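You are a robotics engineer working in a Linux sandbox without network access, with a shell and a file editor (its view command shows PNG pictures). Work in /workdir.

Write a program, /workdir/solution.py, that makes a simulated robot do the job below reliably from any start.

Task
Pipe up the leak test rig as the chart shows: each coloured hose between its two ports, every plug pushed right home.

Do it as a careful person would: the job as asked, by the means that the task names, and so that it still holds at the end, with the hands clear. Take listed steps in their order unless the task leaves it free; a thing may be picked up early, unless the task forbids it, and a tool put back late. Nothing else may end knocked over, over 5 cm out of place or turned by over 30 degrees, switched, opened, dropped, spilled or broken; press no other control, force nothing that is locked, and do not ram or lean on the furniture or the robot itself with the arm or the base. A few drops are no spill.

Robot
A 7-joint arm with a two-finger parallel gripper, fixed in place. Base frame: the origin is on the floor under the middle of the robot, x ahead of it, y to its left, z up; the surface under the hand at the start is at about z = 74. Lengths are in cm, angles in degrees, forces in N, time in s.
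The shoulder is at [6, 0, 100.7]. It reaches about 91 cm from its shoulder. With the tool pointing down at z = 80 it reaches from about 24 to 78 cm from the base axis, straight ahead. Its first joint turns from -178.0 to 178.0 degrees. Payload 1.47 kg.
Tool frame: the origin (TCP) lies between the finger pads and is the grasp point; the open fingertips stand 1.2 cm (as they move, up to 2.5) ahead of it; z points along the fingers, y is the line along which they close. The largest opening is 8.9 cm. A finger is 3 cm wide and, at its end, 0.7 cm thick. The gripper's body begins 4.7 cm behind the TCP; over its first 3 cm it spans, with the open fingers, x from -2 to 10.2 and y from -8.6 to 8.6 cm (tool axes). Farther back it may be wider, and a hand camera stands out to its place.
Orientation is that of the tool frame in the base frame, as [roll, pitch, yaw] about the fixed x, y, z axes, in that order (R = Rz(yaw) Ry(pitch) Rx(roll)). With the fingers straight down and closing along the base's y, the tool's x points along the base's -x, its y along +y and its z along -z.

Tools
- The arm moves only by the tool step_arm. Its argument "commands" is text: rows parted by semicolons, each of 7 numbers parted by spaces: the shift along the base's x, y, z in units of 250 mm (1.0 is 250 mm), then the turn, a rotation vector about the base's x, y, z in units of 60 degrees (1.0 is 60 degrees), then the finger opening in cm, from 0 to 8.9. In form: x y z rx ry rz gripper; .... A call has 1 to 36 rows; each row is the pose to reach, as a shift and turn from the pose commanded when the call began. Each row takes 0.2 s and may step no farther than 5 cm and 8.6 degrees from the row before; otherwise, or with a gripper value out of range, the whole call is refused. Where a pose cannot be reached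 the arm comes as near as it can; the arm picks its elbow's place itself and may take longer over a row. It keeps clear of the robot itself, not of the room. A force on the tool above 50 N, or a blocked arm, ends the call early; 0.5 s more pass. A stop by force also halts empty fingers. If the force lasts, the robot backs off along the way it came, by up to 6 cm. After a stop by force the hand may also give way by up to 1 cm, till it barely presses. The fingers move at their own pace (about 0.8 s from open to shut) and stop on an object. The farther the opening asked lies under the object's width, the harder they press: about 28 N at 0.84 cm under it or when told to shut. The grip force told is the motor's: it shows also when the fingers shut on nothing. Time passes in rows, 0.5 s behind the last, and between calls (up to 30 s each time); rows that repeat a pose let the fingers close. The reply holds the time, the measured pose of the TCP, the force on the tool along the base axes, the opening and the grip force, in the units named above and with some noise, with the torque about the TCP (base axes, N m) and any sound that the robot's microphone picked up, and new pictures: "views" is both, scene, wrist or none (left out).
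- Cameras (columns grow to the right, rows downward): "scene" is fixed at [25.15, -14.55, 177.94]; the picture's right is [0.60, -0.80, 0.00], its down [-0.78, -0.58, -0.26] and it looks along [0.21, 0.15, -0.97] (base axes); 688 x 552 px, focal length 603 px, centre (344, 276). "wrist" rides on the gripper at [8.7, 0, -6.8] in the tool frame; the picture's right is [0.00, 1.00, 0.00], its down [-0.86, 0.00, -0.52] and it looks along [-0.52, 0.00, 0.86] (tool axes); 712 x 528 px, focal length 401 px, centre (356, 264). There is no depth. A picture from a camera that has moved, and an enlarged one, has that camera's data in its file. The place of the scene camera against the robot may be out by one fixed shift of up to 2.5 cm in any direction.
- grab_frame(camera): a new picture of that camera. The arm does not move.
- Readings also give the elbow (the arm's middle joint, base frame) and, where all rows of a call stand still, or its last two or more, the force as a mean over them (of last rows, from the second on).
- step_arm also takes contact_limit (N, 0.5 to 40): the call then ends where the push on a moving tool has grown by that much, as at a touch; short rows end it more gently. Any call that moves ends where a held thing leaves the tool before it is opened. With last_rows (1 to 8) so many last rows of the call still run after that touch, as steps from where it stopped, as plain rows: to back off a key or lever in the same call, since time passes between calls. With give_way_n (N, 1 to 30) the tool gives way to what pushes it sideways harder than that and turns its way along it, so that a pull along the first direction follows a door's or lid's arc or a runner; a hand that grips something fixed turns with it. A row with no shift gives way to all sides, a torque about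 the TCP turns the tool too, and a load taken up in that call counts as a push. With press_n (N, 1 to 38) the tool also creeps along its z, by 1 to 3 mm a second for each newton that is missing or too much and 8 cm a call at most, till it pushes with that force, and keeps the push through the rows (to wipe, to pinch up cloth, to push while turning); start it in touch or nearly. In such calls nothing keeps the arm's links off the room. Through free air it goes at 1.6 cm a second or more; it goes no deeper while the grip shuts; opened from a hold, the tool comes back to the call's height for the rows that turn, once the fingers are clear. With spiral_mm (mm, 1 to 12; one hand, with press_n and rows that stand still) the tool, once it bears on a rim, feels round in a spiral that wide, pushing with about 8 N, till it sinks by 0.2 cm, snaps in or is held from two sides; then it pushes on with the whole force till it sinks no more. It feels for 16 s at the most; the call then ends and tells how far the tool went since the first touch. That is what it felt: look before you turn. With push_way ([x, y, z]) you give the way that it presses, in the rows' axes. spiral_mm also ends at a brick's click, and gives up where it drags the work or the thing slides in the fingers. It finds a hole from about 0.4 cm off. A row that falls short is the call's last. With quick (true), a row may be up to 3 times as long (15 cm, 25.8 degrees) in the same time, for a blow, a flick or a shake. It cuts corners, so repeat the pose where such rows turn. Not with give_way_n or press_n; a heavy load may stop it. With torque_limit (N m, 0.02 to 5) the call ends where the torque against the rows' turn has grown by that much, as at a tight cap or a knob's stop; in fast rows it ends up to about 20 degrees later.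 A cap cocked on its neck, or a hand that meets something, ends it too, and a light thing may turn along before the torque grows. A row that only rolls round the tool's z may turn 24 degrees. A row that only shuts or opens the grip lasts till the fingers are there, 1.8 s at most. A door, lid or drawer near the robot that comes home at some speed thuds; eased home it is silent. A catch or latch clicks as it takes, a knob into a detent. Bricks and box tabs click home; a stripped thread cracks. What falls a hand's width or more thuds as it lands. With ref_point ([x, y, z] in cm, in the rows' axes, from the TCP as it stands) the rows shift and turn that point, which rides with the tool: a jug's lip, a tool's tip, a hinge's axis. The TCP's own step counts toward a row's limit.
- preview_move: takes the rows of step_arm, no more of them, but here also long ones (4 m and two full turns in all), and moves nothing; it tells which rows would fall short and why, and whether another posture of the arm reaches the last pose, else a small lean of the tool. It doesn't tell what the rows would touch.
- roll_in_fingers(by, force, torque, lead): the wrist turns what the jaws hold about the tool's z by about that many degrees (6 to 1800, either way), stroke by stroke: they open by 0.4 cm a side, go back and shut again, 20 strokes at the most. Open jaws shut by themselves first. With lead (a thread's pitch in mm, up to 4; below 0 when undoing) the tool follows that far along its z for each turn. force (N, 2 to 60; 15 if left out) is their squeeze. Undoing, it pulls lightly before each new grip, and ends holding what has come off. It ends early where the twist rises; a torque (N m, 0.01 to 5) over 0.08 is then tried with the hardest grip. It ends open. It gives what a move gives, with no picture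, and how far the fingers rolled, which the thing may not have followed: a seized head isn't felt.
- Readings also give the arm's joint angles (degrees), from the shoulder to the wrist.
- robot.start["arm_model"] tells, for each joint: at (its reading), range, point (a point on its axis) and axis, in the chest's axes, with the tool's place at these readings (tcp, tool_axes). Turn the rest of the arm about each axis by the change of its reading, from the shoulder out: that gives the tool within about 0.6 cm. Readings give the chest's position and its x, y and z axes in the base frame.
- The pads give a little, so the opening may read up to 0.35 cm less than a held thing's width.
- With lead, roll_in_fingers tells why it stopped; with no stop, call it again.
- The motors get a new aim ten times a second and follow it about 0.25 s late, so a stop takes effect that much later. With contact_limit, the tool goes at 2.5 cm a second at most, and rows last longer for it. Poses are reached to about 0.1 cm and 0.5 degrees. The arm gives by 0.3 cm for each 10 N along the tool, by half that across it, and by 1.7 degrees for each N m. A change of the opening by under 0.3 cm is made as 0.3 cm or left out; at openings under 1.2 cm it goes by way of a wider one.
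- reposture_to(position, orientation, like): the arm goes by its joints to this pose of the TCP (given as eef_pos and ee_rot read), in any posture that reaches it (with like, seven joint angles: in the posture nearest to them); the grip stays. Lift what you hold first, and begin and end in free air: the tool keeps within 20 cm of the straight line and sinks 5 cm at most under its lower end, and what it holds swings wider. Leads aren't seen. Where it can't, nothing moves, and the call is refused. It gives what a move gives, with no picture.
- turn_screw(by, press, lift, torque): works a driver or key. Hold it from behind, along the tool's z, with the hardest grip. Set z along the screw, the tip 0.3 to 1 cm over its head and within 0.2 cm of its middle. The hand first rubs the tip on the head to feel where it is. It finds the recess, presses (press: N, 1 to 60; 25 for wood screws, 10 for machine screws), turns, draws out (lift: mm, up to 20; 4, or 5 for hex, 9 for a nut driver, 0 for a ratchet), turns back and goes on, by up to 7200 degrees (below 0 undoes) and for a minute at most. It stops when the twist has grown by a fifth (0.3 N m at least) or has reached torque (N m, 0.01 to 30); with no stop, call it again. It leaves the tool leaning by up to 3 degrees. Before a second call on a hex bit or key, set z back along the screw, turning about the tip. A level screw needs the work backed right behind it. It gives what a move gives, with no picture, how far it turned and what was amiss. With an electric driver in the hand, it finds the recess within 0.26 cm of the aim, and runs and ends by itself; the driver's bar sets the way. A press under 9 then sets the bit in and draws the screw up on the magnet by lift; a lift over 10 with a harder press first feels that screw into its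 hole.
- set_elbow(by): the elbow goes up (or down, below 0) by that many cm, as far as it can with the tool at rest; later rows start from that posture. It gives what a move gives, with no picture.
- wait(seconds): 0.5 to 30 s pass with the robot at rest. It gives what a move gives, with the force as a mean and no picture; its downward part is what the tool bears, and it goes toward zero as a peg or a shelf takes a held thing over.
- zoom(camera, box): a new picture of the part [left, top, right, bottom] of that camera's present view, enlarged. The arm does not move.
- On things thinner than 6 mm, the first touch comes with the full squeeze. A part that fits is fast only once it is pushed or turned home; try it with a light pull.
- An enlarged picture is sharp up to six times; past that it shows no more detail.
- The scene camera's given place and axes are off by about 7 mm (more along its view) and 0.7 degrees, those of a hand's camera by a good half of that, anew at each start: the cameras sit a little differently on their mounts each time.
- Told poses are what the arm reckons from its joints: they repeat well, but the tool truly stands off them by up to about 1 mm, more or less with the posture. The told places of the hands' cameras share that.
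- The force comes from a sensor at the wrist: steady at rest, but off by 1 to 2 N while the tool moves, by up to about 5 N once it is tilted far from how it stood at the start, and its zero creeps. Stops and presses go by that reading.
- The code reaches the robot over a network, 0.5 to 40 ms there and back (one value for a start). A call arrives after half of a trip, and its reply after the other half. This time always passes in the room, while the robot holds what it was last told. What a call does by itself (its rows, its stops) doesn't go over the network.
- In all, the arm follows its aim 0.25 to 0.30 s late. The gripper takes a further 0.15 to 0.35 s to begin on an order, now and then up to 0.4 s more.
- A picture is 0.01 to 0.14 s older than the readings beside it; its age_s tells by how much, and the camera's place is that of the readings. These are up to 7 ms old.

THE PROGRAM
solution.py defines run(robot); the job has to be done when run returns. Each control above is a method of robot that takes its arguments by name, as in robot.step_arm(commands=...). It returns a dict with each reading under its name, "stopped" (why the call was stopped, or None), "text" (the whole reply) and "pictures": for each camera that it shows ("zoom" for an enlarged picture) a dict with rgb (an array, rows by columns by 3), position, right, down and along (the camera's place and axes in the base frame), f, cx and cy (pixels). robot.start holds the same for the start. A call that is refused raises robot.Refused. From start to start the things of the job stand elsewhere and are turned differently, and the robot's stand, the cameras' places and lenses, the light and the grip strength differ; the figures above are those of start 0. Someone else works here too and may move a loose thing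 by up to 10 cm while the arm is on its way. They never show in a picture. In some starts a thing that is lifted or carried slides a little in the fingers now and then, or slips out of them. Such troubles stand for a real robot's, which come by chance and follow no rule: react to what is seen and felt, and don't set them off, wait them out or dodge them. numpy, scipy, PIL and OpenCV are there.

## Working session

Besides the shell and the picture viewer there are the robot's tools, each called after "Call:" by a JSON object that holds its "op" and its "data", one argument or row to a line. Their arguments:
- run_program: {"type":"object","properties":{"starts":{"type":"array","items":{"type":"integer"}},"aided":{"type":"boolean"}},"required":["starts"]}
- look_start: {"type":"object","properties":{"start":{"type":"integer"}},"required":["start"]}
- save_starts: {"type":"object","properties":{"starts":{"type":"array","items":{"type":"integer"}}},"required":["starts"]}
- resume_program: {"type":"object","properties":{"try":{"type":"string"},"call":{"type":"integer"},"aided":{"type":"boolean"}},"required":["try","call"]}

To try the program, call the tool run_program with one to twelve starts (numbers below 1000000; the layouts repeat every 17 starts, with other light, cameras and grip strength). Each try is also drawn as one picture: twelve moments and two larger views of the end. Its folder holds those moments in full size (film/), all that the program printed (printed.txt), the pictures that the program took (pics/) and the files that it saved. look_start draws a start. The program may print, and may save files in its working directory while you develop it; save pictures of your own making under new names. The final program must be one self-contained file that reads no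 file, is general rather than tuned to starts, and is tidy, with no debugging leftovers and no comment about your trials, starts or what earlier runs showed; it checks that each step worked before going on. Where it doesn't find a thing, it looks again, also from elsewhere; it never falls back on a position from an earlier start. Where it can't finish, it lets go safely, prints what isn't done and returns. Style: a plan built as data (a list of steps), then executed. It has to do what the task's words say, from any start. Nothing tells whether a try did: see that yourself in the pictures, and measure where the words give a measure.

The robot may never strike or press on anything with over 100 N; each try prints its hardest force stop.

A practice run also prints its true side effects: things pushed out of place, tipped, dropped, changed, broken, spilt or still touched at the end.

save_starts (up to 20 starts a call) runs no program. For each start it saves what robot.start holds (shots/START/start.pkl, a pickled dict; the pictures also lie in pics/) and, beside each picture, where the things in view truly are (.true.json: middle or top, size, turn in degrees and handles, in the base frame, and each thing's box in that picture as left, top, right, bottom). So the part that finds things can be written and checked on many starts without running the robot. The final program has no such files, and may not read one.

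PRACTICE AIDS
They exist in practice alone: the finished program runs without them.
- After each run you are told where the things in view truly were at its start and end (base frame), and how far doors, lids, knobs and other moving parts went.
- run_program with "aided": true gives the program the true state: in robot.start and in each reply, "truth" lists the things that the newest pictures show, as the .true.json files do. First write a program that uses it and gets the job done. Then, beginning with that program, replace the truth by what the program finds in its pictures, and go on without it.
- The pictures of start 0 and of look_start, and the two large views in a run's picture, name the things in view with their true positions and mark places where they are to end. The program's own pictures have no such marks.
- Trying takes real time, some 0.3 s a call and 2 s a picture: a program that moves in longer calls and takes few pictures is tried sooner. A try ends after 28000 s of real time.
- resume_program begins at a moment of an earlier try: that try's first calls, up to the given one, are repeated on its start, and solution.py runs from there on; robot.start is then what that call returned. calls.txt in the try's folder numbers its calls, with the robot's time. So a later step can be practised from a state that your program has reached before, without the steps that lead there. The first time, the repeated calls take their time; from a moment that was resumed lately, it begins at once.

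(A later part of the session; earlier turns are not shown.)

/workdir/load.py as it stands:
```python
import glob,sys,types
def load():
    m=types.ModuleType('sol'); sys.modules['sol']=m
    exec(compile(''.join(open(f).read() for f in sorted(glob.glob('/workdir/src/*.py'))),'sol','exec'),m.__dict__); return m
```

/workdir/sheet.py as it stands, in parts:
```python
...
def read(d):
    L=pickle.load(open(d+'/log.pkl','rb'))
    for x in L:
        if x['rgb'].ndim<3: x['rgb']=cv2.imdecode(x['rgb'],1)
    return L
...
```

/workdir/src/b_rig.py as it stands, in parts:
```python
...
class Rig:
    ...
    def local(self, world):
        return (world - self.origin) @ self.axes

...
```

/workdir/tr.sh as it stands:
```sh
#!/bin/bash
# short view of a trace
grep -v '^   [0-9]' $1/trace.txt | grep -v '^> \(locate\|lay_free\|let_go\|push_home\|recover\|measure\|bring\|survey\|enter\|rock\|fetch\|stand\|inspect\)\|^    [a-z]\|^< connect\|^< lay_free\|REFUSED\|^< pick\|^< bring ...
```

Call:
{"op": "run_program", "data": {
  "starts": [1,5,25,14],
  "aided": true
}}

```text
start 1: the program ran to its end; ended at 736 s after 598 calls; force stops 0; side effects: none; picture: runs/020_start1/film.png
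truly, at the start (base frame, cm): blue air hose middle [40.4, 7.5, 74.3]; blue hose plug middle [30.3, 9.1, 74.7], turned -98.0 degrees; blue hose plug middle [29.7, 5.0, 74.7], turned -98.0 degrees; red air hose middle [40.6, -31.1, 74.3]; red hose plug middle [31.3, -26.9, 74.7], turned -64.0 degrees; red hose plug middle [33.1, -30.6, 74.7], turned -64.0 degrees; yellow air hose middle [53.9, 28.6, 74.3]; yellow hose plug middle [44.0, 32.9, 74.7], turned -102.0 degrees; yellow hose plug middle [43.1, 28.8, 74.7], turned -102.0 degrees; green air hose middle [47.9, 15.2, 74.3]; green hose plug middle [39.1, 21.4, 74.7], turned -114.0 degrees; green hose plug middle [37.4, 17.6, 74.7], turned -114.0 degrees; white air hose middle [48.0, -47.2, 74.3]; white hose plug middle [38.0, -43.3, 74.7], turned -100.0 degrees; white hose plug middle [37.3, -47.4, 74.7], turned -100.0 degrees
truly, at the end (base frame, cm): blue air hose middle [51.6, -4.4, 82.0]; blue hose plug middle [55.5, -2.2, 79.6], turned -127.0 degrees; blue hose plug middle [46.7, 2.6, 79.2], turned -23.0 degrees; red air hose middle [50.5, -4.1, 83.1]; red hose plug middle [45.8, -10.4, 79.2], turned -151.0 degrees; red hose plug middle [55.5, -7.2, 79.6], turned 12.0 degrees; yellow air hose middle [52.7, -5.2, 87.4]; yellow hose plug middle [55.4, -12.2, 79.6], turned -53.0 degrees; yellow hose plug middle [45.7, -3.4, 79.2], turned -25.0 degrees; green air hose middle [48.2, -18.5, 83.2]; green hose plug middle [55.5, -17.2, 79.6], turned 16.0 degrees; green hose plug middle [45.7, -27.1, 79.2], turned -3.0 degrees; white air hose middle [51.3, -19.0, 88.3]; white hose plug middle [45.7, -22.7, 79.2], turned -158.0 degrees; white hose plug middle [55.5, -22.2, 79.6], turned -14.0 degrees
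connect white FILL: the plug did not snap in
All five hoses are piped up.
filled 10 {} clock 736.1 calls 598 real 1179

start 5: the program ran to its end; ended at 1520 s after 1232 calls; force stops 0; side effects: green hose b is still touched; picture: runs/020_start5/film.png
truly, at the start (base frame, cm): blue air hose middle [34.8, 61.0, 74.3]; blue hose plug middle [26.7, 53.9, 74.8], turned -32.0 degrees; blue hose plug middle [30.3, 51.7, 74.7], turned -32.0 degrees; red air hose middle [65.0, 24.6, 74.3]; red hose plug middle [57.6, 16.5, 74.7], turned -24.0 degrees; red hose plug middle [61.4, 14.8, 74.7], turned -25.0 degrees; yellow air hose middle [22.0, 67.6, 74.3]; yellow hose plug middle [11.7, 64.6, 74.7], turned -63.0 degrees; yellow hose plug middle [13.6, 60.9, 74.7], turned -63.0 degrees; green air hose middle [25.0, 49.0, 74.4]; green hose plug middle [22.2, 43.8, 74.7], turned -77.0 degrees; green hose plug middle [23.2, 39.7, 74.7], turned -77.0 degrees; white air hose middle [68.3, 11.6, 74.3]; white hose plug middle [61.8, 3.1, 74.7], turned -26.0 degrees; white hose plug middle [65.6, 1.2, 74.7], turned -26.0 degrees; hose chart middle [59.4, 63.0, 87.3], turned -38.0 degrees
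truly, at the end (base frame, cm): blue air hose middle [36.3, 49.2, 84.5]; blue hose plug middle [34.8, 45.5, 79.2], turned 40.0 degrees; blue hose plug middle [44.3, 48.3, 79.6], turned -76.0 degrees; red air hose middle [40.7, 42.5, 83.0]; red hose plug middle [43.2, 35.6, 79.4], turned 151.0 degrees; red hose plug middle [47.9, 44.8, 79.6], turned -23.0 degrees; yellow air hose middle [43.0, 38.4, 84.0]; yellow hose plug middle [38.3, 40.5, 79.2], turned 156.0 degrees; yellow hose plug middle [51.4, 41.2, 79.7], turned 107.0 degrees; green air hose middle [56.9, 26.8, 91.3]; green hose plug middle [55.1, 23.7, 79.4], turned -103.0 degrees; green hose plug middle [54.5, 29.6, 96.3], turned 42.0 degrees; white air hose middle [68.3, 11.6, 74.3]; white hose plug middle [61.8, 3.1, 74.7], turned -26.0 degrees; white hose plug middle [65.6, 1.2, 74.7], turned -26.0 degrees; hose chart middle [59.4, 63.0, 87.3], turned -38.0 degrees
connect blue IN: the plug did not snap in
connect blue IN: the plug slipped out
connect blue IN: something is under the fingers
connect blue IN: the fingers did not shut on the plug alone
connect red A: the plug does not find the bore
connect yellow B: the plug does not find the bore
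connect yellow B: the plug is no longer where it was seen
connect yellow B: something is under the fingers
connect yellow B: the plug is no longer where it was seen
connect red A: the plug did not snap in
connect yellow B: something is under the fingers
connect yellow B: something is under the fingers
WATCHDOG
filled 7 {} clock 1520.0 calls 1232 real 2510

start 25: the program ran to its end; ended at 989 s after 758 calls; force stops 1, the hardest at 50 N; side effects: none; picture: runs/020_start25/film.png
truly, at the start (base frame, cm): blue air hose middle [29.9, 65.6, 75.2]; blue hose plug middle [26.0, 60.4, 74.7], turned -41.0 degrees; blue hose plug middle [29.2, 57.6, 74.7], turned -41.0 degrees; red air hose middle [68.2, 30.3, 75.0]; red hose plug middle [60.1, 24.5, 74.9], turned 116.0 degrees; red hose plug middle [61.2, 22.2, 74.7], turned 144.0 degrees; yellow air hose middle [22.5, 72.5, 74.5]; yellow hose plug middle [11.8, 69.8, 74.8], turned -65.0 degrees; yellow hose plug middle [14.6, 65.5, 75.2], turned -63.0 degrees; green air hose middle [18.0, 68.2, 74.5]; green hose plug middle [14.0, 58.7, 74.7], turned -11.0 degrees; green hose plug middle [17.2, 57.3, 74.7], turned -12.0 degrees; white air hose middle [66.7, 23.0, 74.9]; white hose plug middle [66.1, 12.4, 74.8], turned 8.0 degrees; white hose plug middle [69.5, 12.7, 74.8], turned 4.0 degrees
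truly, at the end (base frame, cm): blue air hose middle [35.4, 51.2, 83.8]; blue hose plug middle [31.2, 49.0, 79.2], turned -135.0 degrees; blue hose plug middle [40.8, 51.8, 79.6], turned 14.0 degrees; red air hose middle [45.9, 42.2, 86.4]; red hose plug middle [39.7, 39.1, 79.2], turned -35.0 degrees; red hose plug middle [44.4, 48.3, 79.6], turned -143.0 degrees; yellow air hose middle [43.4, 40.0, 82.7]; yellow hose plug middle [47.9, 44.7, 79.6], turned -153.0 degrees; yellow hose plug middle [34.7, 44.0, 79.2], turned 37.0 degrees; green air hose middle [51.0, 36.0, 80.8]; green hose plug middle [51.4, 41.2, 79.7], turned -131.0 degrees; green hose plug middle [51.6, 27.3, 79.2], turned -143.0 degrees; white air hose middle [50.5, 35.7, 89.2]; white hose plug middle [48.4, 30.4, 79.2], turned -114.0 degrees; white hose plug middle [54.9, 37.7, 79.6], turned 49.0 degrees
connect yellow B: out of reach
connect white D: out of reach
connect red OPEN: the plug cannot be reached
connect red A: out of reach
All five hoses are piped up.
filled 10 {} clock 989.1 calls 758 real 1525

start 14: the program ran to its end; ended at 859 s after 728 calls; force stops 0; side effects: none; picture: runs/020_start14/film.png
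truly, at the start (base frame, cm): blue air hose middle [24.3, 40.8, 74.3]; blue hose plug middle [14.7, 35.8, 74.7], turned -51.0 degrees; blue hose plug middle [17.4, 32.6, 74.7], turned -51.0 degrees; red air hose middle [57.1, 8.1, 74.5]; red hose plug middle [46.5, 7.1, 74.7], turned -75.0 degrees; red hose plug middle [47.5, 3.4, 74.7], turned -75.0 degrees; yellow air hose middle [16.8, 50.2, 74.3]; yellow hose plug middle [6.2, 48.5, 74.7], turned -70.0 degrees; yellow hose plug middle [7.4, 45.2, 74.7], turned -74.0 degrees; green air hose middle [26.9, 48.9, 74.6]; green hose plug middle [16.8, 45.7, 74.7], turned 103.0 degrees; green hose plug middle [18.5, 43.6, 74.9], turned 133.0 degrees; white air hose middle [64.0, 10.2, 74.4]; white hose plug middle [57.1, 2.3, 74.8], turned -29.0 degrees; white hose plug middle [58.9, 0.9, 74.7], turned -41.0 degrees
truly, at the end (base frame, cm): blue air hose middle [39.8, 38.7, 89.7]; blue hose plug middle [34.7, 38.4, 79.2], turned -139.0 degrees; blue hose plug middle [44.4, 41.3, 79.8], turned 131.0 degrees; red air hose middle [48.1, 32.2, 88.9]; red hose plug middle [47.9, 37.7, 79.7], turned -106.0 degrees; red hose plug middle [43.2, 28.5, 79.2], turned 14.0 degrees; yellow air hose middle [44.7, 38.3, 82.4]; yellow hose plug middle [51.4, 34.2, 79.6], turned -51.0 degrees; yellow hose plug middle [38.3, 33.5, 79.2], turned 37.0 degrees; green air hose middle [51.0, 24.6, 87.6]; green hose plug middle [55.1, 16.7, 79.3], turned 38.0 degrees; green hose plug middle [54.9, 30.6, 79.6], turned 92.0 degrees; white air hose middle [53.9, 25.9, 87.5]; white hose plug middle [51.9, 19.8, 79.2], turned -123.0 degrees; white hose plug middle [58.5, 27.1, 79.6], turned 70.0 degrees
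connect yellow B: the plug did not snap in
connect yellow B: the plug slipped out
connect white D: out of reach
All five hoses are piped up.
filled 10 {} clock 859.4 calls 725 real 1325
```

```bash
cd /workdir; ./tr.sh runs/020_start5 2500; ./tr.sh runs/020_start1 500
```

```text
< survey [51.24 41.21 73.90] -44.8 order ['blue', 'red', 'yellow', 'green', 'white'] mount[0.08 0.30 -0.28][-0.09 -0.08 0.26]
AIR:; blue [-26.3 -8.5 1.0] az-77 dip-1 s1.00 | blue [-22.3 -7.6 0.9] az-77 dip-0 s1.00; pick a75 r-20 k0 op2.3 cost2.7; > put_down None ; blue [-27.3 -14.1 1.0] az-4 dip2 s1.00 | blue [-26.9 -7.8 0.9] az2 dip1 s1.00; pick a30 r-10 k0 cost2.2; lean 180; [-0.76 -0.00 2.89] ang32.1 y-0.000 s3.88 err[0.02 -0.19 -0.13] T1; enter 0.98 off[0.09 0.01 0.00] n4; rock 2.08 n55
IN:; blue [-16.6 -22.9 1.2] az-138 dip18 s0.95; pick a30 r-32 k0 cost1.0; [-0.77 -0.00 3.03] ang32.4 y0.000 s0.00 err[-0.00 -0.02 -0.15] T1; enter 1.08 off[0.03 0.17 0.00] n5; ! rock_home the plug did not snap in; > put_down AIR 
IN:; blue [-6.8 -15.7 1.8] az6 dip40 s0.95; pick a30 r0 k0 cost7.3; ! pick the plug slipped out; ! fetch the plug slipped out
IN:; blue [-8.9 -12.7 2.3] az143 dip33 s0.75; pick a30 r-32 k6 op2.3 cost8.0; ! pick something is under the fingers; ! fetch something is under the fingers
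IN:; blue [-8.9 -12.8 2.3] az143 dip34 s0.86; pick a42 r-32 k0 op2.3 cost10.0; ! pick the fingers did not shut on the plug alone; ! fetch the fingers did not shut on the plug alone
IN:; > unplug blue AIR 0 ; lean 180; [-0.40 -0.08 3.10] ang29.7 y-0.087 s3.23 err[-0.01 -0.06 -0.12] T4; enter 0.90 off[0.11 0.07 0.00] n4; rock 2.01 n6
IN:; blue [-22.9 -1.8 1.0] az36 dip1 s0.95; pick a30 r-10 k0 cost0.5; [-0.71 0.05 2.94] ang31.8 y0.052 s3.68 err[-0.08 -0.01 -0.00] T0; enter 0.77 off[-0.07 0.09 0.00] n31; rock 1.91 n7
OPEN:; red [21.8 -13.3 0.9] az-70 dip-0 s1.00 | red [25.7 -11.8 0.9] az-70 dip0 s1.00; pick a75 r10 k0 cost3.2; > put_down None ; red [18.9 -22.1 0.9] az-97 dip0 s1.00 | red [23.9 -23.1 0.9] az-92 dip-0 s1.00; pick a30 r0 k0 cost3.2; [-0.59 0.04 2.74] ang32.1 y0.052 s2.96 err[-0.12 0.02 -0.11] T9; enter 0.90 off[-0.38 0.01 0.00] n8; rock 2.23 n10
A:; red [-7.7 -15.3 2.4] az-41 dip87 s0.81; pick a30 r90 k0 cost4.3; [-0.60 -0.00 2.82] ang31.9 y-0.000 s3.87 err[0.00 -0.10 0.12] T1; ! enter the plug does not find the bore; > put_down OPEN 
A:; red [10.1 -22.7 1.7] az-55 dip33 s0.95; pick a30 r0 k0 cost0.2; [-0.63 0.03 2.87] ang31.9 y0.035 s3.68 err[0.07 -0.08 0.00] T3; enter 0.76 off[-0.02 0.06 0.00] n4; rock 1.89 n10
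SHUT:; yellow [-40.7 -12.7 1.0] az-108 dip-1 s1.00 | yellow [-44.8 -11.6 1.0] az-108 dip-0 s1.00; pick a90 r0 k0 cost2.8; > put_down None ; yellow [-39.1 -20.1 1.0] az-119 dip5 s1.00 | yellow [-41.2 -17.4 0.9] az-154 dip-1 s1.00; pick a30 r-10 k0 op2.3 cost6.7; lean -60; [-0.70 0.01 2.72] ang32.3 y0.017 s3.55 err[0.03 0.01 0.00] T1; enter 0.79 off[0.06 0.14 0.00] n4; rock 1.84 n6
B:; yellow [-6.7 -15.8 1.4] az-33 dip24 s0.99; pick a36 r45 k0 cost5.7; [-0.24 0.04 3.07] ang38.1 y0.035 s3.61 err[0.03 -0.08 0.07] T6; ! enter the plug does not find the bore; > put_down SHUT 
B:; yellow [-0.7 -16.1 1.0] az18 dip1 s0.98; pick a30 r0 k0 cost6.0; ! pick the plug is no longer where it was seen; ! fetch the plug is no longer where it was seen
B:; yellow [2.9 -15.9 1.0] az-3 dip0 s1.00; pick a36 r10 k12 cost13.8; ! pick something is under the fingers; ! fetch something is under the fingers
B:; yellow [-4.3 -16.0 1.0] az19 dip2 s0.96; pick a30 r0 k0 cost6.4; ! pick the plug is no longer where it was seen; ! fetch the plug is no longer where it was seen
B:; > unplug yellow SHUT 0 ; lean 180; [-0.45 -0.06 2.81] ang30.1 y-0.070 s3.05 err[-0.04 -0.04 0.00] T2; enter 0.88 off[0.09 0.01 0.00] n4; rock 1.98 n5; > check_ports ; lift blue 0.1 ('[0.26 0.12 0.10]', 1); lift blue 0.2 ('[0.16 0.05 0.10]', 1); lift red None ('[-14.09 5.57 -4.20]', 62); lift red None ('[-9.47 14.79 -3.80]', 62); lift yellow -0.0 ('[0.21 0.06 0.10]', 1)
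OPEN:; red [-24.7 -9.1 1.1] az162 dip-10 s0.99; pick a90 r0 k0 cost0.8; > put_down None ; red [-28.8 -14.7 1.0] az162 dip5 s1.00; pick a42 r-10 k0 cost1.6; lean -20; [-0.29 0.03 3.01] ang44.1 y0.035 s3.21 err[-0.01 0.06 -0.08] T4; enter 0.83 off[-0.20 0.17 0.00] n4; rock 1.89 n5
A:; red [3.3 -17.0 1.0] az55 dip6 s0.99; pick a42 r-20 k0 cost3.0; lean -20; [-0.14 0.07 3.44] ang44.0 y0.052 s3.16 err[-0.20 0.13 -0.32] T0; enter 1.13 off[-0.17 0.01 0.00] n5; ! rock_home the plug did not snap in; > put_down OPEN 
A:; red [15.8 -21.3 1.4] az70 dip26 s0.95; pick a36 r32 k0 cost1.4; [-0.42 0.07 3.06] ang38.1 y0.070 s3.75 err[-0.05 -0.02 -0.01] T1; enter 0.76 off[-0.08 -0.01 0.00] n4; rock 1.88 n6
B:; yellow [-2.7 -12.6 2.3] az-23 dip25 s1.00; pick a105 r10 k-12 op2.3 sh1.0 cost10.6; ! pick something is under the fingers; ! fetch something is under the fingers
B:; yellow [-2.8 -12.6 2.2] az-24 dip25 s0.97; pick a90 r20 k0 op2.3 sh1.0 cost8.8; ! pick something is under the fingers; ! fetch something is under the fingers
B:; yellow [-2.7 -12.7 2.2] az-21 dip30 s0.74; pick a60 r45 k-12 op2.3 sh1.0 cost10.7; > put_down SHUT ; yellow [-16.3 -23.2 1.2] az172 dip21 s1.00; pick a30 r0 k0 cost0.8; [-0.70 0.03 2.74] ang31.9 y0.035 s3.60 err[-0.02 -0.07 0.01] T5; enter 0.80 off[-0.07 -0.08 0.00] n4; rock 1.86 n11
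SENSE:; green [-22.4 -19.3 1.2] az144 dip-8 s0.98 | green [-14.6 -19.3 0.9] az-162 dip-1 s0.81; pick a30 r-10 k0 cost4.2; lean 200; [-0.81 0.00 2.89] ang32.0 y0.000 s3.70 err[0.10 -0.06 -0.07] T4; enter 0.99 off[0.37 0.11 0.00] n8; rock 1.98 n8
C:; green [12.9 -15.7 1.4] az-169 dip28 s0.87; pick a42 r-10 k-6 cost8.3; 

< survey [55.40 -12.25 74.01] -89.9 order ['blue', 'red', 'yellow', 'green', 'white'] mount[-0.00 -0.20 0.68][-0.33 0.02 -0.08]
AIR:; blue [-17.2 -25.9 1.0] az-98 dip1 s1.00; pick a36 r-20 k0 op2.3 cost2.6; [-0.72 0.03 2.99] ang38.0 y0.035 s3.19 err[0.02 -0.17 0.01] T1; enter 1.00 off[-0.06 0.09 0.00] n4; rock 2.00 n6
IN:; blue [-16.0 -15.1 2.1] az-15 dip46 s0.73; pick a36 r90 k0 cost3.7; lean 180; [-0.44 -0.03 2.96] ang37.9 y-0.035 s3.83 err[0.01 0.09 0.12] T1; enter 0.90 off[-0.01 0.00 0.00] n4; rock 1.94 n5
OPEN:; red [18.4 -22.5 0.8] az-64 dip-0 s1.00 | red [14.6 -24.4 0.8] az-64 dip-0 s1.00; pick a36 r10 k0 cost3.0; lean 200; [-0.77 -0.01 2.83] ang38.1 y-0.017 s3.67 err[-0.06 -0.12 0.01] T1; enter 0.95 off[0.12 -0.03 0.00] n4; rock 2.00 n4
A:; red [-5.3 -21.7 1.1] az-119 dip18 s0.97; pick a42 r20 k0 cost2.9; lean -20; [-0.23 0.04 2.95] ang44.1 y0.052 s3.72 err[-0.04 -0.09 0.06] T1; enter 0.88 off[-0.02 0.08 0.00] n4; rock 1.93 n6
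SHUT:; yellow [-41.0 -12.3 0.9] az-102 dip0 s1.00; pick a75 r0 k0 cost3.6; > put_down None ; yellow [-43.8 -9.7 0.9] az-150 dip0 s1.00 | yellow [-41.8 -13.9 0.9] az-149 dip1 s1.00; pick a30 r0 k0 cost4.4; lean -20; [-0.63 -0.01 2.80] ang32.2 y-0.017 s3.96 err[-0.03 -0.10 0.02] T2; enter 0.98 off[0.07 0.03 0.00] n4; rock 1.92 n4
B:; yellow [-4.8 -18.7 1.1] az-15 dip10 s0.99; pick a36 r10 k0 cost1.5; [-0.49 0.03 2.85] ang37.9 y0.035 s3.68 err[0.01 -0.25 -0.00] T3; enter 0.94 off[0.07 0.09 0.00] n4; rock 1.92 n11
SENSE:; green [-33.6 -16.4 0.9] az-114 dip0 s0.99 | green [-29.9 -18.1 0.9] az-112 dip0 s0.98; pick a36 r0 k0 cost3.6; [-0.50 -0.01 2.75] ang38.2 y-0.017 s3.76 err[-0.00 -0.04 0.01] T0; enter 0.90 off[0.01 0.04 0.00] n4; rock 1.87 n5
C:; green [13.4 -33.6 -2.3] az-74 dip50 s0.84; pick a30 r-15 k0 cost0.8; [-0.56 0.00 2.83] ang32.1 y0.000 s0.00 err[-0.02 -0.12 0.05] T0; enter 0.92 off[0.07 0.01 0.00] n4; rock 1.98 n6
FILL:; white [35.2 -18.4 0.9] az-100 dip-0 s1.00 | white [31.1 -17.6 0.9] az-100 dip-1 s1.00; pick a42 r0 k0 cost2.5; lean 200; [-0.20 0.00 3.06] ang44.3 y0.000 s0.00 err[-0.02 0.15 -0.16] T1; enter 0.80 off[0.16 0.05 0.00] n29; ! rock_home the plug did not snap in; > put_down None 
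FILL:; white [14.2 -20.7 0.9] az102 dip0 s1.00 | white [18.9 -21.2 1.0] az124 dip6 s0.99; pick a30 r20 k0 cost3.0; lean 200; [-0.83 -0.05 3.02] ang32.0 y-0.052 s2.99 err[-0.03 -0.02 0.01] T1; enter 0.96 off[0.13 -0.08 0.00] n5; rock 2.03 n5
D:; white [11.6 -18.8 1.1] az-149 dip19 s1.00; pick a42 r-45 k0 op2.3 cost3.9; lean -20; [-0.23 0.03 3.10] ang44.3 y0.035 s3.41 err[-0.03 0.01 -0.01] T3; enter 0.94 off[-0.19 0.08 0.00] n4; rock 2.07 n6; > check_ports ; lift blue 0.1 ('[0.13 0.06 -0.01]', 1); lift blue 0.1 ('[0.12 0.05 -0.01]', 0); lift red 0.1 ('[0.20 0.07 -0.01]', 2); lift red -0.3 ('[0.11 0.05 -0.01]', 2); lift yellow -0.1 ('[0.00 0.05 -0.01]', 2); lift yellow -0.1 ('[0.12 0.07 -0.01]', 1); lift green 0.1 ('[0.09 0.05 -0.01]'
```

```bash
cd /workdir && ./tr.sh runs/020_start25 1200; ./tr.sh runs/020_start14 1000
```

```text
< survey [48.00 44.63 73.93] -45.0 order ['yellow', 'green', 'white', 'red', 'blue'] mount[0.40 0.17 -0.34][-0.08 -0.16 0.35]
SHUT:; yellow [-43.3 -7.9 0.9] az-110 dip4 s1.00 | yellow [-38.3 -9.0 1.4] az-108 dip2 s1.00; pick a120 r10 k0 cost2.8; > put_down None ; yellow [-38.2 -15.2 1.0] az-123 dip6 s1.00 | yellow [-42.2 -14.1 1.0] az-126 dip3 s1.00; pick a36 r0 k0 op2.3 cost4.8; [-0.41 0.00 3.09] ang38.3 y0.000 s3.87 err[0.06 -0.08 -0.03] T1; enter 0.91 off[-0.04 0.01 0.00] n4; rock 2.01 n6
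B:; yellow [-8.0 -20.2 1.1] az-28 dip18 s1.00; pick a30 r32 k0 cost0.7; ! bring out of reach; > put_down SHUT 
B:; yellow [-18.4 -25.0 1.1] az-91 dip19 s1.00; pick a30 r0 k0 cost0.3; lean 180; [-0.71 -0.00 2.65] ang32.2 y-0.000 s3.93 err[0.05 -0.03 0.02] T1; enter 0.85 off[-0.07 0.02 0.00] n4; rock 1.78 n8
SENSE:; green [-35.4 -14.9 1.1] az-173 dip-5 s0.99 | green [-34.3 -18.0 1.3] az-142 dip4 s0.97; pick a30 r-10 k0 op2.3 cost4.4; [-0.62 -0.00 2.86] ang32.0 y-0.000 s3.19 err[0.03 -0.11 -0.05] T3; enter 0.89 off[-0.09 0.05 0.00] n4; rock 1.99 n6
C:; green [18.6 -12.8 1.5] az-7 dip29 s0.86; pick a42 r10 k-12 op2.3 cost9.1; lean -20; [-0.18 -0.10 3.00] ang44.5 y-0.105 s3.69 err[0.06 -0.10 -0.07] T7; enter 0.91 off[-0.05 0.13 0.00] n4; rock 1.92 n6
FILL:; white [35.8 -10.0 0.9] az-38 dip1 s1.00 | white [38.0 -7.5 0.9] az-42 dip-1 s0.99; pick a36 r10 k0 cost3.8; lean 180; [-0.62 0.03 2.96] ang37.9 y0.035 s3.10 err[0.11 -0.11 -0.10] T1; enter 0.95 off[0.00 0.02 0.00] n4; rock 1.94 n5
D:; white [6.3 -15.8 1.1] az-180 dip20 s0.77; pick a36 r-45 k0 op2.3 cost6.6; ! bring out of reach; > put_down FILL 
D:; white [26.1 -23.3 1.2] az-71 dip21 s0.95; pick a30 r-10 k0 cost1.5; [-0.57 0.03 2.92] ang31.9 y0.035 s3.40 err[0.11 -0.08 -0.12] T2; enter 0.96 off[-0.08 0.00 0.00] n4; rock 2.08 n7
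OPEN:; red [24.4 -8.1 0.9] az-146 dip1 s1.00 | red [26.3 -11.7 0.9] az-148 dip1 s1.00; pick a90 r0 k0 cost1.5; > put_down None ; red [23.8 -8.4 0.9] az178 dip0 s1.00 | red [24.0 -17.0 0.9] az-165 dip-0 s1.00; pick a30 r10 k0 cost2.3; lean -20; [-0.71 0.02 3.08] ang31.9 y0.017 s4.01 err[-0.05 0.05 -0.20] T1; enter 1.02 off[-0.17 0.01 0.00] n4; rock 2.13 n5
A:; red [3.0 -20.5 1.2] az-17 dip13 s0.94; pick a30 r10 k0 cost1.1; lean 180; [-0.70 -0.00 2.68] ang32.1 y-0.000 s3.07 err[-0.10 0.09 0.09] T2; enter 0.80 off[-0.27 0.05 0.00] n28; rock 1.79 n7
AIR:; blue [-22.4 -4.2 0.9] az-86 dip-1 s1.00 | blue [-26.3 -5.0 0.9] az-89 dip-1 s1.00; pick a90 r0 k0 sh1.0 cost2.2; > put_down None ; blue [-24.0 -22.5 0.9] az-72 dip-0 s1.00 | blue [-19.2 -14.9 1.0] az-39 dip0 s1.00; pick a36 r0 k0 cost4.6; lean 180; [-0.48 0.00 2.75] ang37.9 y0.000 s2.97 err[-0.01 0.07 0.12] T1; enter 0.81 off[-0.29 0.06 0.00] n27; rock 1.76 n5
IN:; blue [-7.6 -6.4 3.1] az74 dip43 s0.74; pick a30 r0 k0 op2.3 cost7.9; lean 180; [-0.32 -0.03 3.30] ang32.3 y-0.017 s3.03 err[0.17 -0.21 -0.20] T6; enter 1.00 off[0.31 -0.04 0.00] n9; rock 2.31 n10; > check_ports ; lift blue 0.1 ('[-0.13 0.09 0.07]', 1); lift blue 0.2 ('[-0.11 0.11 0.07]', 0); lift red None ('[4.61 9.32 0.57]', 0); lift red 0.2 ('[-0.07 0.13 0.17]', 0); lift yellow -0.0 ('[-0.20 0.07 0.07]', 1); lift yellow -0.0 ('[-0.15 0.07 0.07]', 1); lift green 0.3 ('[-0.13 0.10 0.17]', 1); lift green 0.4 ('[-0.06 0.21 0.07]', 1); lift white 0.2 ('[-0.08 0.12 0.07]', 0); lift white 0.1 ('[-0.16 0.14 0.07]', 1)
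OPEN:; red [-10.1 5.5 2.1] az115 dip50 s0.79; ! fetch the plug cannot be reached
OPEN:; > unplug red A 180 ; lean -40; [-0.56 -0.00 2.89] ang29.8 y-0.000 s0.00 err[0.04 0.19 -0.15] T1; enter 1.03 off[-0.31 0.13 0.00] n8; rock 2.18 n8
A:; red [-6.3 -16.4 1.8] az-157 dip14 s0.77; pick a36 r-45 k0 cost7.9; ! bring out of reach; > put_down OPEN 
A:; red [11.2 -22.7 1.3] az-63 dip24 s1.00; pick a30 r0 k0 cost0.0; lean 180; [-0.61 0.00 2.79] ang32.2 y0.000 s2.94 err[-0.01 0.04 -0.07] T2; enter 0.82 off[-0.06 0.04 0.00] n4; rock 1.91 n10; > check_ports ; lift blue 0.2 ('[-0.13 0.09 0.07]', 0); lift blue 0.1 ('[-0.11 0.11 0.07]', 0); lift red 0.2 ('[-0.09 0.12 0.07]', 0); lift red -0.0 ('[-0.07 0.13 0.07]', 1); lift yellow -0.0 ('[-0.10 0.07 0.07]', 1); lift yellow -0.0 ('[-0.15 0.07 0.07]', 0); lift green 0.3 ('[-0.13 0.10 0.17]', 1); lift green 0.3 ('[-0.06 0.21 0.07]', 1); lift white 0.2 ('[-0.08 0.12 0.07]', 0); lift white 0.1 ('[-0.16 0.14 0.07]', 1); 

< survey [51.39 34.24 73.82] -44.7 order ['yellow', 'green', 'white', 'red', 'blue'] mount[0.20 0.06 -0.05][0.03 0.47 0.25]
SHUT:; yellow [-39.1 -23.1 0.9] az-119 dip1 s1.00 | yellow [-42.2 -21.6 0.9] az-115 dip0 s0.99; pick a30 r0 k0 cost3.1; [-0.69 0.00 2.73] ang32.1 y0.000 s3.95 err[0.07 -0.08 -0.09] T0; enter 0.90 off[0.03 -0.03 0.00] n4; rock 1.95 n7
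B:; yellow [-3.7 -19.9 1.3] az-13 dip11 s0.95; pick a36 r10 k0 cost1.2; [-0.40 0.00 2.90] ang38.1 y0.000 s4.11 err[0.08 -0.14 -0.18] T7; enter 0.95 off[-0.32 -0.06 0.00] n8; ! rock_home the plug did not snap in; > put_down SHUT 
B:; yellow [-1.0 -16.2 1.5] az22 dip29 s0.82; pick a30 r-10 k0 op2.3 cost6.3; ! pick the plug slipped out; ! fetch the plug slipped out
B:; yellow [-2.0 -15.0 1.9] az30 dip18 s0.96; pick a30 r10 k-6 cost9.8; [-0.60 -0.08 2.99] ang32.2 y-0.087 s4.03 err[0.02 -0.09 -0.28] T6; enter 1.01 off[-0.04 0.01 0.00] n4; rock 2.25 n10
SENSE:; green [-32.5 -16.3 1.0] az-122 dip1 s0.98 | green [-29.8 -16.7 1.2] az-93 dip-10 s0.95; pick a90 r0 k-12 op2.3 sh1.0 cost4.3; > put_down None ; green [-35.9 -16.8 1.0] az-134 dip1 s0.98 | green [-31.9 -18.6 1.1] az-95 dip-4 s0.97; pick a36 r0 k0 cost2.7; lean 180; [-0.39 0.01 2.81] ang38.3 y0.017 s3.43 err[-0.01 0.20 0.08] T6; enter 0.73 off[0.14 0.11 0.00] n31; rock 1.81 n10
C:; green [20.8 -12.0 1.8] az-96 dip45 s0.99; pick a30 r-30 k-6 cost1.9; [-0.56 -0.00 2.75] ang31.9 y0.000 s0.00 err[0.03 -0.06 -0.04] T6; enter 0.71 off[-0.24 -0.10 0.00] n8; rock 2.01 n11
FILL:; white [26.6 -18.7 1.1] az-74 dip2 s0.99 | white [28.8 -18.4 1.1] az-86 dip-0 s0.98; pick a42 r0 k0 op2.3 cost8.7; lean 200; [-0.17 0.03 3.04] ang44.1 y0.035 s3.00 err[-0.16 0.31 0.02] T2; enter 0.76 off[-0.11 0.23 0.00] n20; rock 2.01 n11
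D:; white [12.3 -33.5 -1.4] az-111 dip42 s0.73; pick a30 r0 k0 cost1.1; ! bring out of reach; > put_down FILL 
D:; white [26.0 -23.5 1.1] az-74 dip18 s0.94; pick a30 r10 k0 cost1.9; [-0.60 0.00 2.97] ang32.0 y0.000 s2.81 err[0.00 0.05 -0.23] T1; enter 0.98 off[-0.07 -0.09 0.00] n5; rock 2.06 n6
OPEN:; red [20.2 -23.8 1.0] az-122 dip-1 s1.00 | red [16.3 -21.2 1.0] az-124 dip-1 s0.99; pick a30 r-10 k0 cost3.3; lean -20; [-0.73 0.01 2.73] ang32.0 y0.017 s3.57 err[0.04 0.01 0.07] T1; enter 0.67 off[0.03 0.09 0.00] n31; rock 1.75 n4
A:; red [-6.9 -15.5 2.1] az-53 dip65 s0.80; pick a30 r45 k0 cost2.4; lean 180; [-0.55 0.00 2.86] ang32.0 y0.000 s0.00 err[0.03 0.07 -0.07] T0; enter 0.83 off[0.14 0.04 0.00] n4; rock 1.86 n7
AIR:; blue [-27.2 -24.7 1.0] az-96 dip1 s0.99 | blue [-23.0 -25.1 1.0] az-96 dip-0 s0.97; pick a30 r0 k0 cost3.6; lean 180; [-0.64 0.04 2.85] ang32.2 y0.052 s3.05 err[-0.03 0.19 -0.02] T1; enter 0.93 off[0.03 0.18 0.00] n31; rock 1.98 n5
IN:; blue [-11.2 -15.0 2.3] az-155 dip80 s0.72; pick a30 r-105 k0 cost6.6; lean 180; [-0.59 -0.00 2.84] ang31.8 y0.000 s0.00 err[0.19 -0.02 0.01] T1; enter 0.79 off[0.14 0.07 0.00] n4; rock 1.65 n6; > check_ports ; lift blue 0.3 ('[0.11 0.02 0.38]', 2); lift blue 0.2 ('[0.02 -0.00 0.18]', 0); lift red 0.2 ('[-0.02 -0.04 0.18]', 0); lift red 0.1 ('[0.06 -0.06 0.28]', 1); lift yellow -0.0 ('[0.01 -0.04 0.18]', 2); lift yellow -0.0 ('[0.06 0.03 0.18]', 1); lift green 0.3 ('[-0.05 -0.02 0.28]', 1); lift green 0.3 ('[-0.05 -0.12 0.18]', 0); lift white -0.0 ('[0.00 -0.10 0.18]', 0); lift white 0.4 ('[-0.06 -0.09 0.18]', 0); 
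```

```bash
cd /workdir && cat > seg.py <<'E'
import sys,re,pickle,numpy as np
from load import load; S=load()
run,port,k=sys.argv[1],sys.argv[2],int(sys.argv[3]); lim=int(sys.argv[4]) if len(sys.argv)>4 else 200
o,r,m=pickle.load(open(run+'/rig.pkl','rb')); rig=S.Rig(o,r)
L=open(run+'/trace.txt').read().split('\n')
idx=[i for i,l in enumerate(L) if l.startswith('> push_home '+port+' ')][k]
p0=None;n=0
for l in L[idx:]:
    if l.startswith('> let_go') or l.startswith('> recover') or n>lim: break
    n+=1
    mm=re.match(r'   (\d+) step_a (\d+) (\{.*?\})? ?([\d.]+) (\[.*?\]) (\[.*?\]) F (\[.*?\]) op ([\d.]+) q \[.*?\](.*)',l)
    if mm:
        p=rig.local(np.array(eval(mm[5]))); F=np.array(eval(mm[7]))@rig.axes
        if p0 is None: p0=p
        print(mm[1],mm[2],' '.join(f'{x:.2f}' for x in p-p0),mm[6].replace(' ',''),'F',' '.join(f'{x:.0f}' for x in F),mm[8],mm[9].strip()[:40])
    else: print(l[:150])
E
python seg.py runs/020_start5 A 0 60; python seg.py runs/020_start14 IN 0
```

```text
> push_home A -44.759389380859176 
> measure_hold held [-0.57 -0.00 2.87] ang31.9 y0.000 s0.00
   474 pic#61 zoom wrist
< measure_hold held [-0.60 -0.00 2.82] ang31.9 y-0.000 s3.87 err[0.00 -0.10 0.12] yaw148 tilt0/1 prior err[0.00 -0.10 0.06] yaw148 tilt0/1
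475 6 0.00 0.00 0.00 [-180,32,-45] F 1 1 -0 1.48 
> enter -44.759389380859176 
476 1 0.02 0.04 -0.29 [-180,32,-45] F 1 0 0 1.48 
477 1 0.04 0.04 -0.30 [-180,32,-44] F 1 -1 5 1.48 
478 1 0.01 0.01 0.21 [180,32,-45] F 0 1 -0 1.48 
479 2 -0.25 0.05 -0.20 [-180,32,-45] F 1 1 -0 1.48 
480 1 -0.20 0.06 -0.32 [-180,32,-45] F 1 -1 3 1.48 
481 1 -0.20 0.04 -0.32 [-179,32,-44] F 1 0 6 1.48 
482 1 -0.25 -0.12 0.01 [-180,31,-45] F 1 1 -0 1.48 
483 2 -0.16 -0.21 -0.08 [-180,32,-45] F 1 1 -0 1.48 
484 1 -0.09 -0.25 -0.31 [-180,32,-45] F 1 0 2 1.48 
485 1 -0.09 -0.25 -0.31 [-180,32,-45] F 1 -1 6 1.48 
486 1 -0.15 -0.35 0.11 [-179,32,-45] F 1 1 -0 1.48 
487 2 -0.09 0.26 -0.13 [-180,32,-45] F 1 1 -0 1.48 
488 1 -0.07 0.28 -0.31 [-180,32,-44] F 1 -0 2 1.48 
489 1 -0.06 0.30 -0.32 [-180,32,-44] F 1 -2 6 1.48 
490 1 -0.06 0.25 0.09 [-179,32,-44] F 1 1 -0 1.48 
491 2 0.22 -0.26 -0.15 [-180,32,-44] F 1 1 -1 1.48 
492 1 0.18 -0.23 -0.30 [-180,32,-44] F 1 0 3 1.48 
493 1 0.20 -0.24 -0.31 [-179,32,-44] F 1 0 7 1.48 
494 1 0.20 -0.40 0.00 [-180,31,-45] F 1 1 -0 1.48 
495 2 0.17 0.35 -0.12 [-180,32,-44] F 1 1 -0 1.48 
496 1 0.18 0.36 -0.33 [-180,32,-44] F 1 0 2 1.48 
497 1 0.20 0.37 -0.34 [-180,32,-44] F 0 -2 7 1.48 
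498 1 0.19 0.35 0.07 [-180,32,-45] F 1 1 -1 1.48 
499 2 0.43 0.02 -0.11 [-180,32,-45] F 1 1 -0 1.48 
500 1 0.45 -0.00 -0.30 [-180,32,-45] F 2 1 2 1.48 
501 1 0.46 0.01 -0.31 [-180,32,-45] F 1 -1 7 1.48 
502 1 0.42 -0.04 0.06 [-179,31,-45] F 0 1 -0 1.48 
503 2 0.02 0.05 -0.10 [-180,32,-45] F 1 1 -0 1.48 
504 1 0.00 0.06 -0.31 [-180,32,-45] F 0 -0 2 1.48 
505 1 0.01 0.07 -0.32 [-180,32,-44] F 0 -2 7 1.48 
506 1 0.01 0.06 0.06 [-180,32,-44] F 1 0 -0 1.48 
507 2 -0.54 -0.21 -0.09 [-180,32,-45] F 1 1 -0 1.48 
508 1 -0.49 -0.20 -0.30 [-180,32,-45] F 1 -1 2 1.48 
509 1 -0.48 -0.21 -0.31 [-179,32,-45] F 1 -1 7 1.48 
510 1 -0.59 -0.25 0.08 [-180,32,-44] F 0 1 -0 1.48 
511 2 -0.43 0.18 -0.14 [-179,32,-45] F 1 1 -0 1.48 
512 1 -0.44 0.19 -0.31 [-179,32,-45] F 1 -0 2 1.48 
513 1 -0.44 0.17 -0.32 [-179,32,-45] F 1 0 6 1.48 
514 1 -0.45 0.03 0.07 [-180,32,-44] F 1 1 -1 1.48 
515 2 -0.32 -0.33 -0.12 [-180,32,-45] F 1 1 -0 1.48 
516 1 -0.34 -0.32 -0.31 [-180,32,-45] F 1 1 2 1.48 
517 1 -0.32 -0.32 -0.32 [-180,32,-45] F 1 -1 7 1.48 
518 1 -0.31 -0.33 0.07 [-180,31,-45] F 1 1 -1 1.48 
519 2 -0.39 0.41 -0.09 [-179,32,-45] F 1 1 -1 1.48 
520 1 -0.38 0.43 -0.30 [-179,32,-45] F 1 1 1 1.48 
521 1 -0.36 0.43 -0.31 [-179,32,-44] F 1 -2 7 1.48 
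522 1 -0.38 0.41 0.04 [-179,32,-44] F 1 1 -0 1.48 
523 2 -0.07 -0.58 -0.11 [-180,32,-45] F 1 0 -1 1.48 
524 1 -0.07 -0.56 -0.32 [-180,32,-45] F 0 0 2 1.48 
525 1 -0.06 -0.57 -0.33 [-180,32,-45] F 1 -1 6 1.48 
526 1 -0.12 -0.65 0.08 [-180,32,-45] F 1 1 -1 1.48 
527 2 -0.07 0.62 -0.15 [-179,32,-44] F 1 1 -0 1.48 
528 1 -0.07 0.65 -0.30 [-179,32,-44] F 1 0 2 1.48 
529 1 -0.03 0.66 -0.32 [-179,32,-44] F 1 -1 6 1.48 
530 1 -0.03 0.57 0.06 [-180,32,-44] F 1 1 -0 1.48 
> push_home IN 135.27892290322154 
> measure_hold held [-0.59 -0.00 2.84] ang31.8 y0.000 s0.00
   695 pic#91 zoom wrist
< measure_hold held [-0.59 -0.00 2.84] ang31.8 y0.000 s0.00 err[0.19 -0.02 0.01] yaw-23 tilt0/1 prior err[0.19 -0.02 0.01] yaw-23 tilt0/1
696 6 0.00 0.00 0.00 [-180,32,135] F 1 1 -1 1.48 
> enter 135.27892290322154 
697 1 -0.01 0.00 -0.35 [-180,32,135] F 1 1 -1 1.48 
698 1 0.08 0.09 -0.52 [180,32,135] F 2 2 1 1.48 
699 1 0.09 0.12 -0.71 [-180,32,135] F 2 1 3 1.48 
700 1 0.06 0.07 -0.79 [180,32,135] F 2 1 5 1.48 
< enter sunk 0.79 off[0.14 0.07 0.00] n4
> rock_home 135.27892290322154 
701 1 -0.01 0.03 -1.17 [179,33,135] F 2 2 5 1.48 
702 1 -0.06 0.03 -1.21 [179,34,135] F 2 2 8 1.48 
703 1 -0.06 0.04 -1.30 [179,34,135] F 3 0 12 1.48 
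704 1 -0.03 0.01 -1.35 [179,33,134] F 3 1 16 1.48 
705 1 -0.06 0.02 -1.39 [179,34,135] F 3 0 17 1.48 
706 1 -0.02 -0.01 -1.64 [179,33,135] F 3 4 13 1.48 {'heard': 'snap'}
707 1 -0.04 0.00 -1.65 [179,33,135] F 3 -1 19 1.48 
708 1 0.03 0.01 -1.63 [179,32,135] F 1 1 19 1.48 
709 1 -0.08 -0.06 -1.69 [178,33,134] F 3 -0 19 1.48 
710 1 -0.11 -0.03 -1.73 [178,34,134] F 3 -1 19 1.48 
711 1 -0.05 0.09 -1.65 [-179,34,136] F 3 2 18 1.48 
< rock_home sunk 1.65 n6
712 1 -0.03 0.11 -1.64 [-178,33,137] F 1 2 11 1.48 
713 1 -0.03 0.13 -1.60 [-178,33,137] F 1 4 3 1.48 
714 1 -0.03 0.15 -1.58 [-177,33,137] F -1 2 -0 1.48 
```

```bash
cd /workdir && cat sheet.py; grep -n 'pic#\|^> push_home\|^!' runs/020_start5/trace.txt | grep -B3 -A3 'does not find' 
```

```text
import sys,pickle,cv2,numpy as np
def read(d):
    L=pickle.load(open(d+'/log.pkl','rb'))
    for x in L:
        if x['rgb'].ndim<3: x['rgb']=cv2.imdecode(x['rgb'],1)
    return L
def sheet(ims,out,cols=4,w=500):
    T=[]
    for im,tag in ims:
        h=int(w*0.78); s=min(w/im.shape[1],h/im.shape[0]); x=cv2.resize(im,None,fx=s,fy=s,interpolation=cv2.INTER_AREA)
        t=np.zeros((h,w,3),np.uint8); t[:x.shape[0],:x.shape[1]]=x[:h,:w]; cv2.putText(t,str(tag),(5,20),0,0.6,(0,255,255),2); T.append(t)
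    while len(T)%cols: T.append(np.zeros_like(T[0]))
    cv2.imwrite(out,np.vstack([np.hstack(T[i:i+cols]) for i in range(0,len(T),cols)]))
if __name__=='__main__':
    L=read(sys.argv[1]); a=sys.argv[2] if len(sys.argv)>2 else 'all'
    idx=range(len(L)) if a=='all' else [i for i,x in enumerate(L) if x.get('cam')=='scene'] if a=='scene' else [i for i,x in enumerate(L) if a[1:] in x['tag']] if a[0]=='=' else eval(a)
    cols=int(sys.argv[3]) if len(sys.argv)>3 else 4; w=int(sys.argv[4]) if len(sys.argv)>4 else 450
    sheet([(L[i]['rgb'][...,::-1].copy(),f"#{i} {L[i]['tag']}") for i in idx],'my/sheet.png',cols,w)
624:   473 pic#60 zoom scene
626:> push_home A -44.759389380859176 
628:   474 pic#61 zoom wrist
710:! enter the plug does not find the bore
712:! push_home the plug does not find the bore
713:   555 pic#62 zoom scene
724:! connect the plug does not find the bore
730:   565 pic#63 grab_frame wrist
733:   568 pic#64 grab_frame wrist
740:   573 pic#65 grab_frame wrist
--
899:   688 pic#82 zoom scene
901:> push_home B -44.759389380859176 
903:   689 pic#83 zoom wrist
986:! enter the plug does not find the bore
988:! push_home the plug does not find the bore
989:   771 pic#84 zoom scene
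1000:! connect the plug does not find the bore
1005:   780 pic#85 grab_frame wrist
1008:   783 pic#86 grab_frame wrist
1015:   788 pic#87 grab_frame wrist
```

```bash
cd /workdir && python sheet.py runs/020_start5 "[60,61,62,82,83,84]" 3 600
```

```text
(no output)
```

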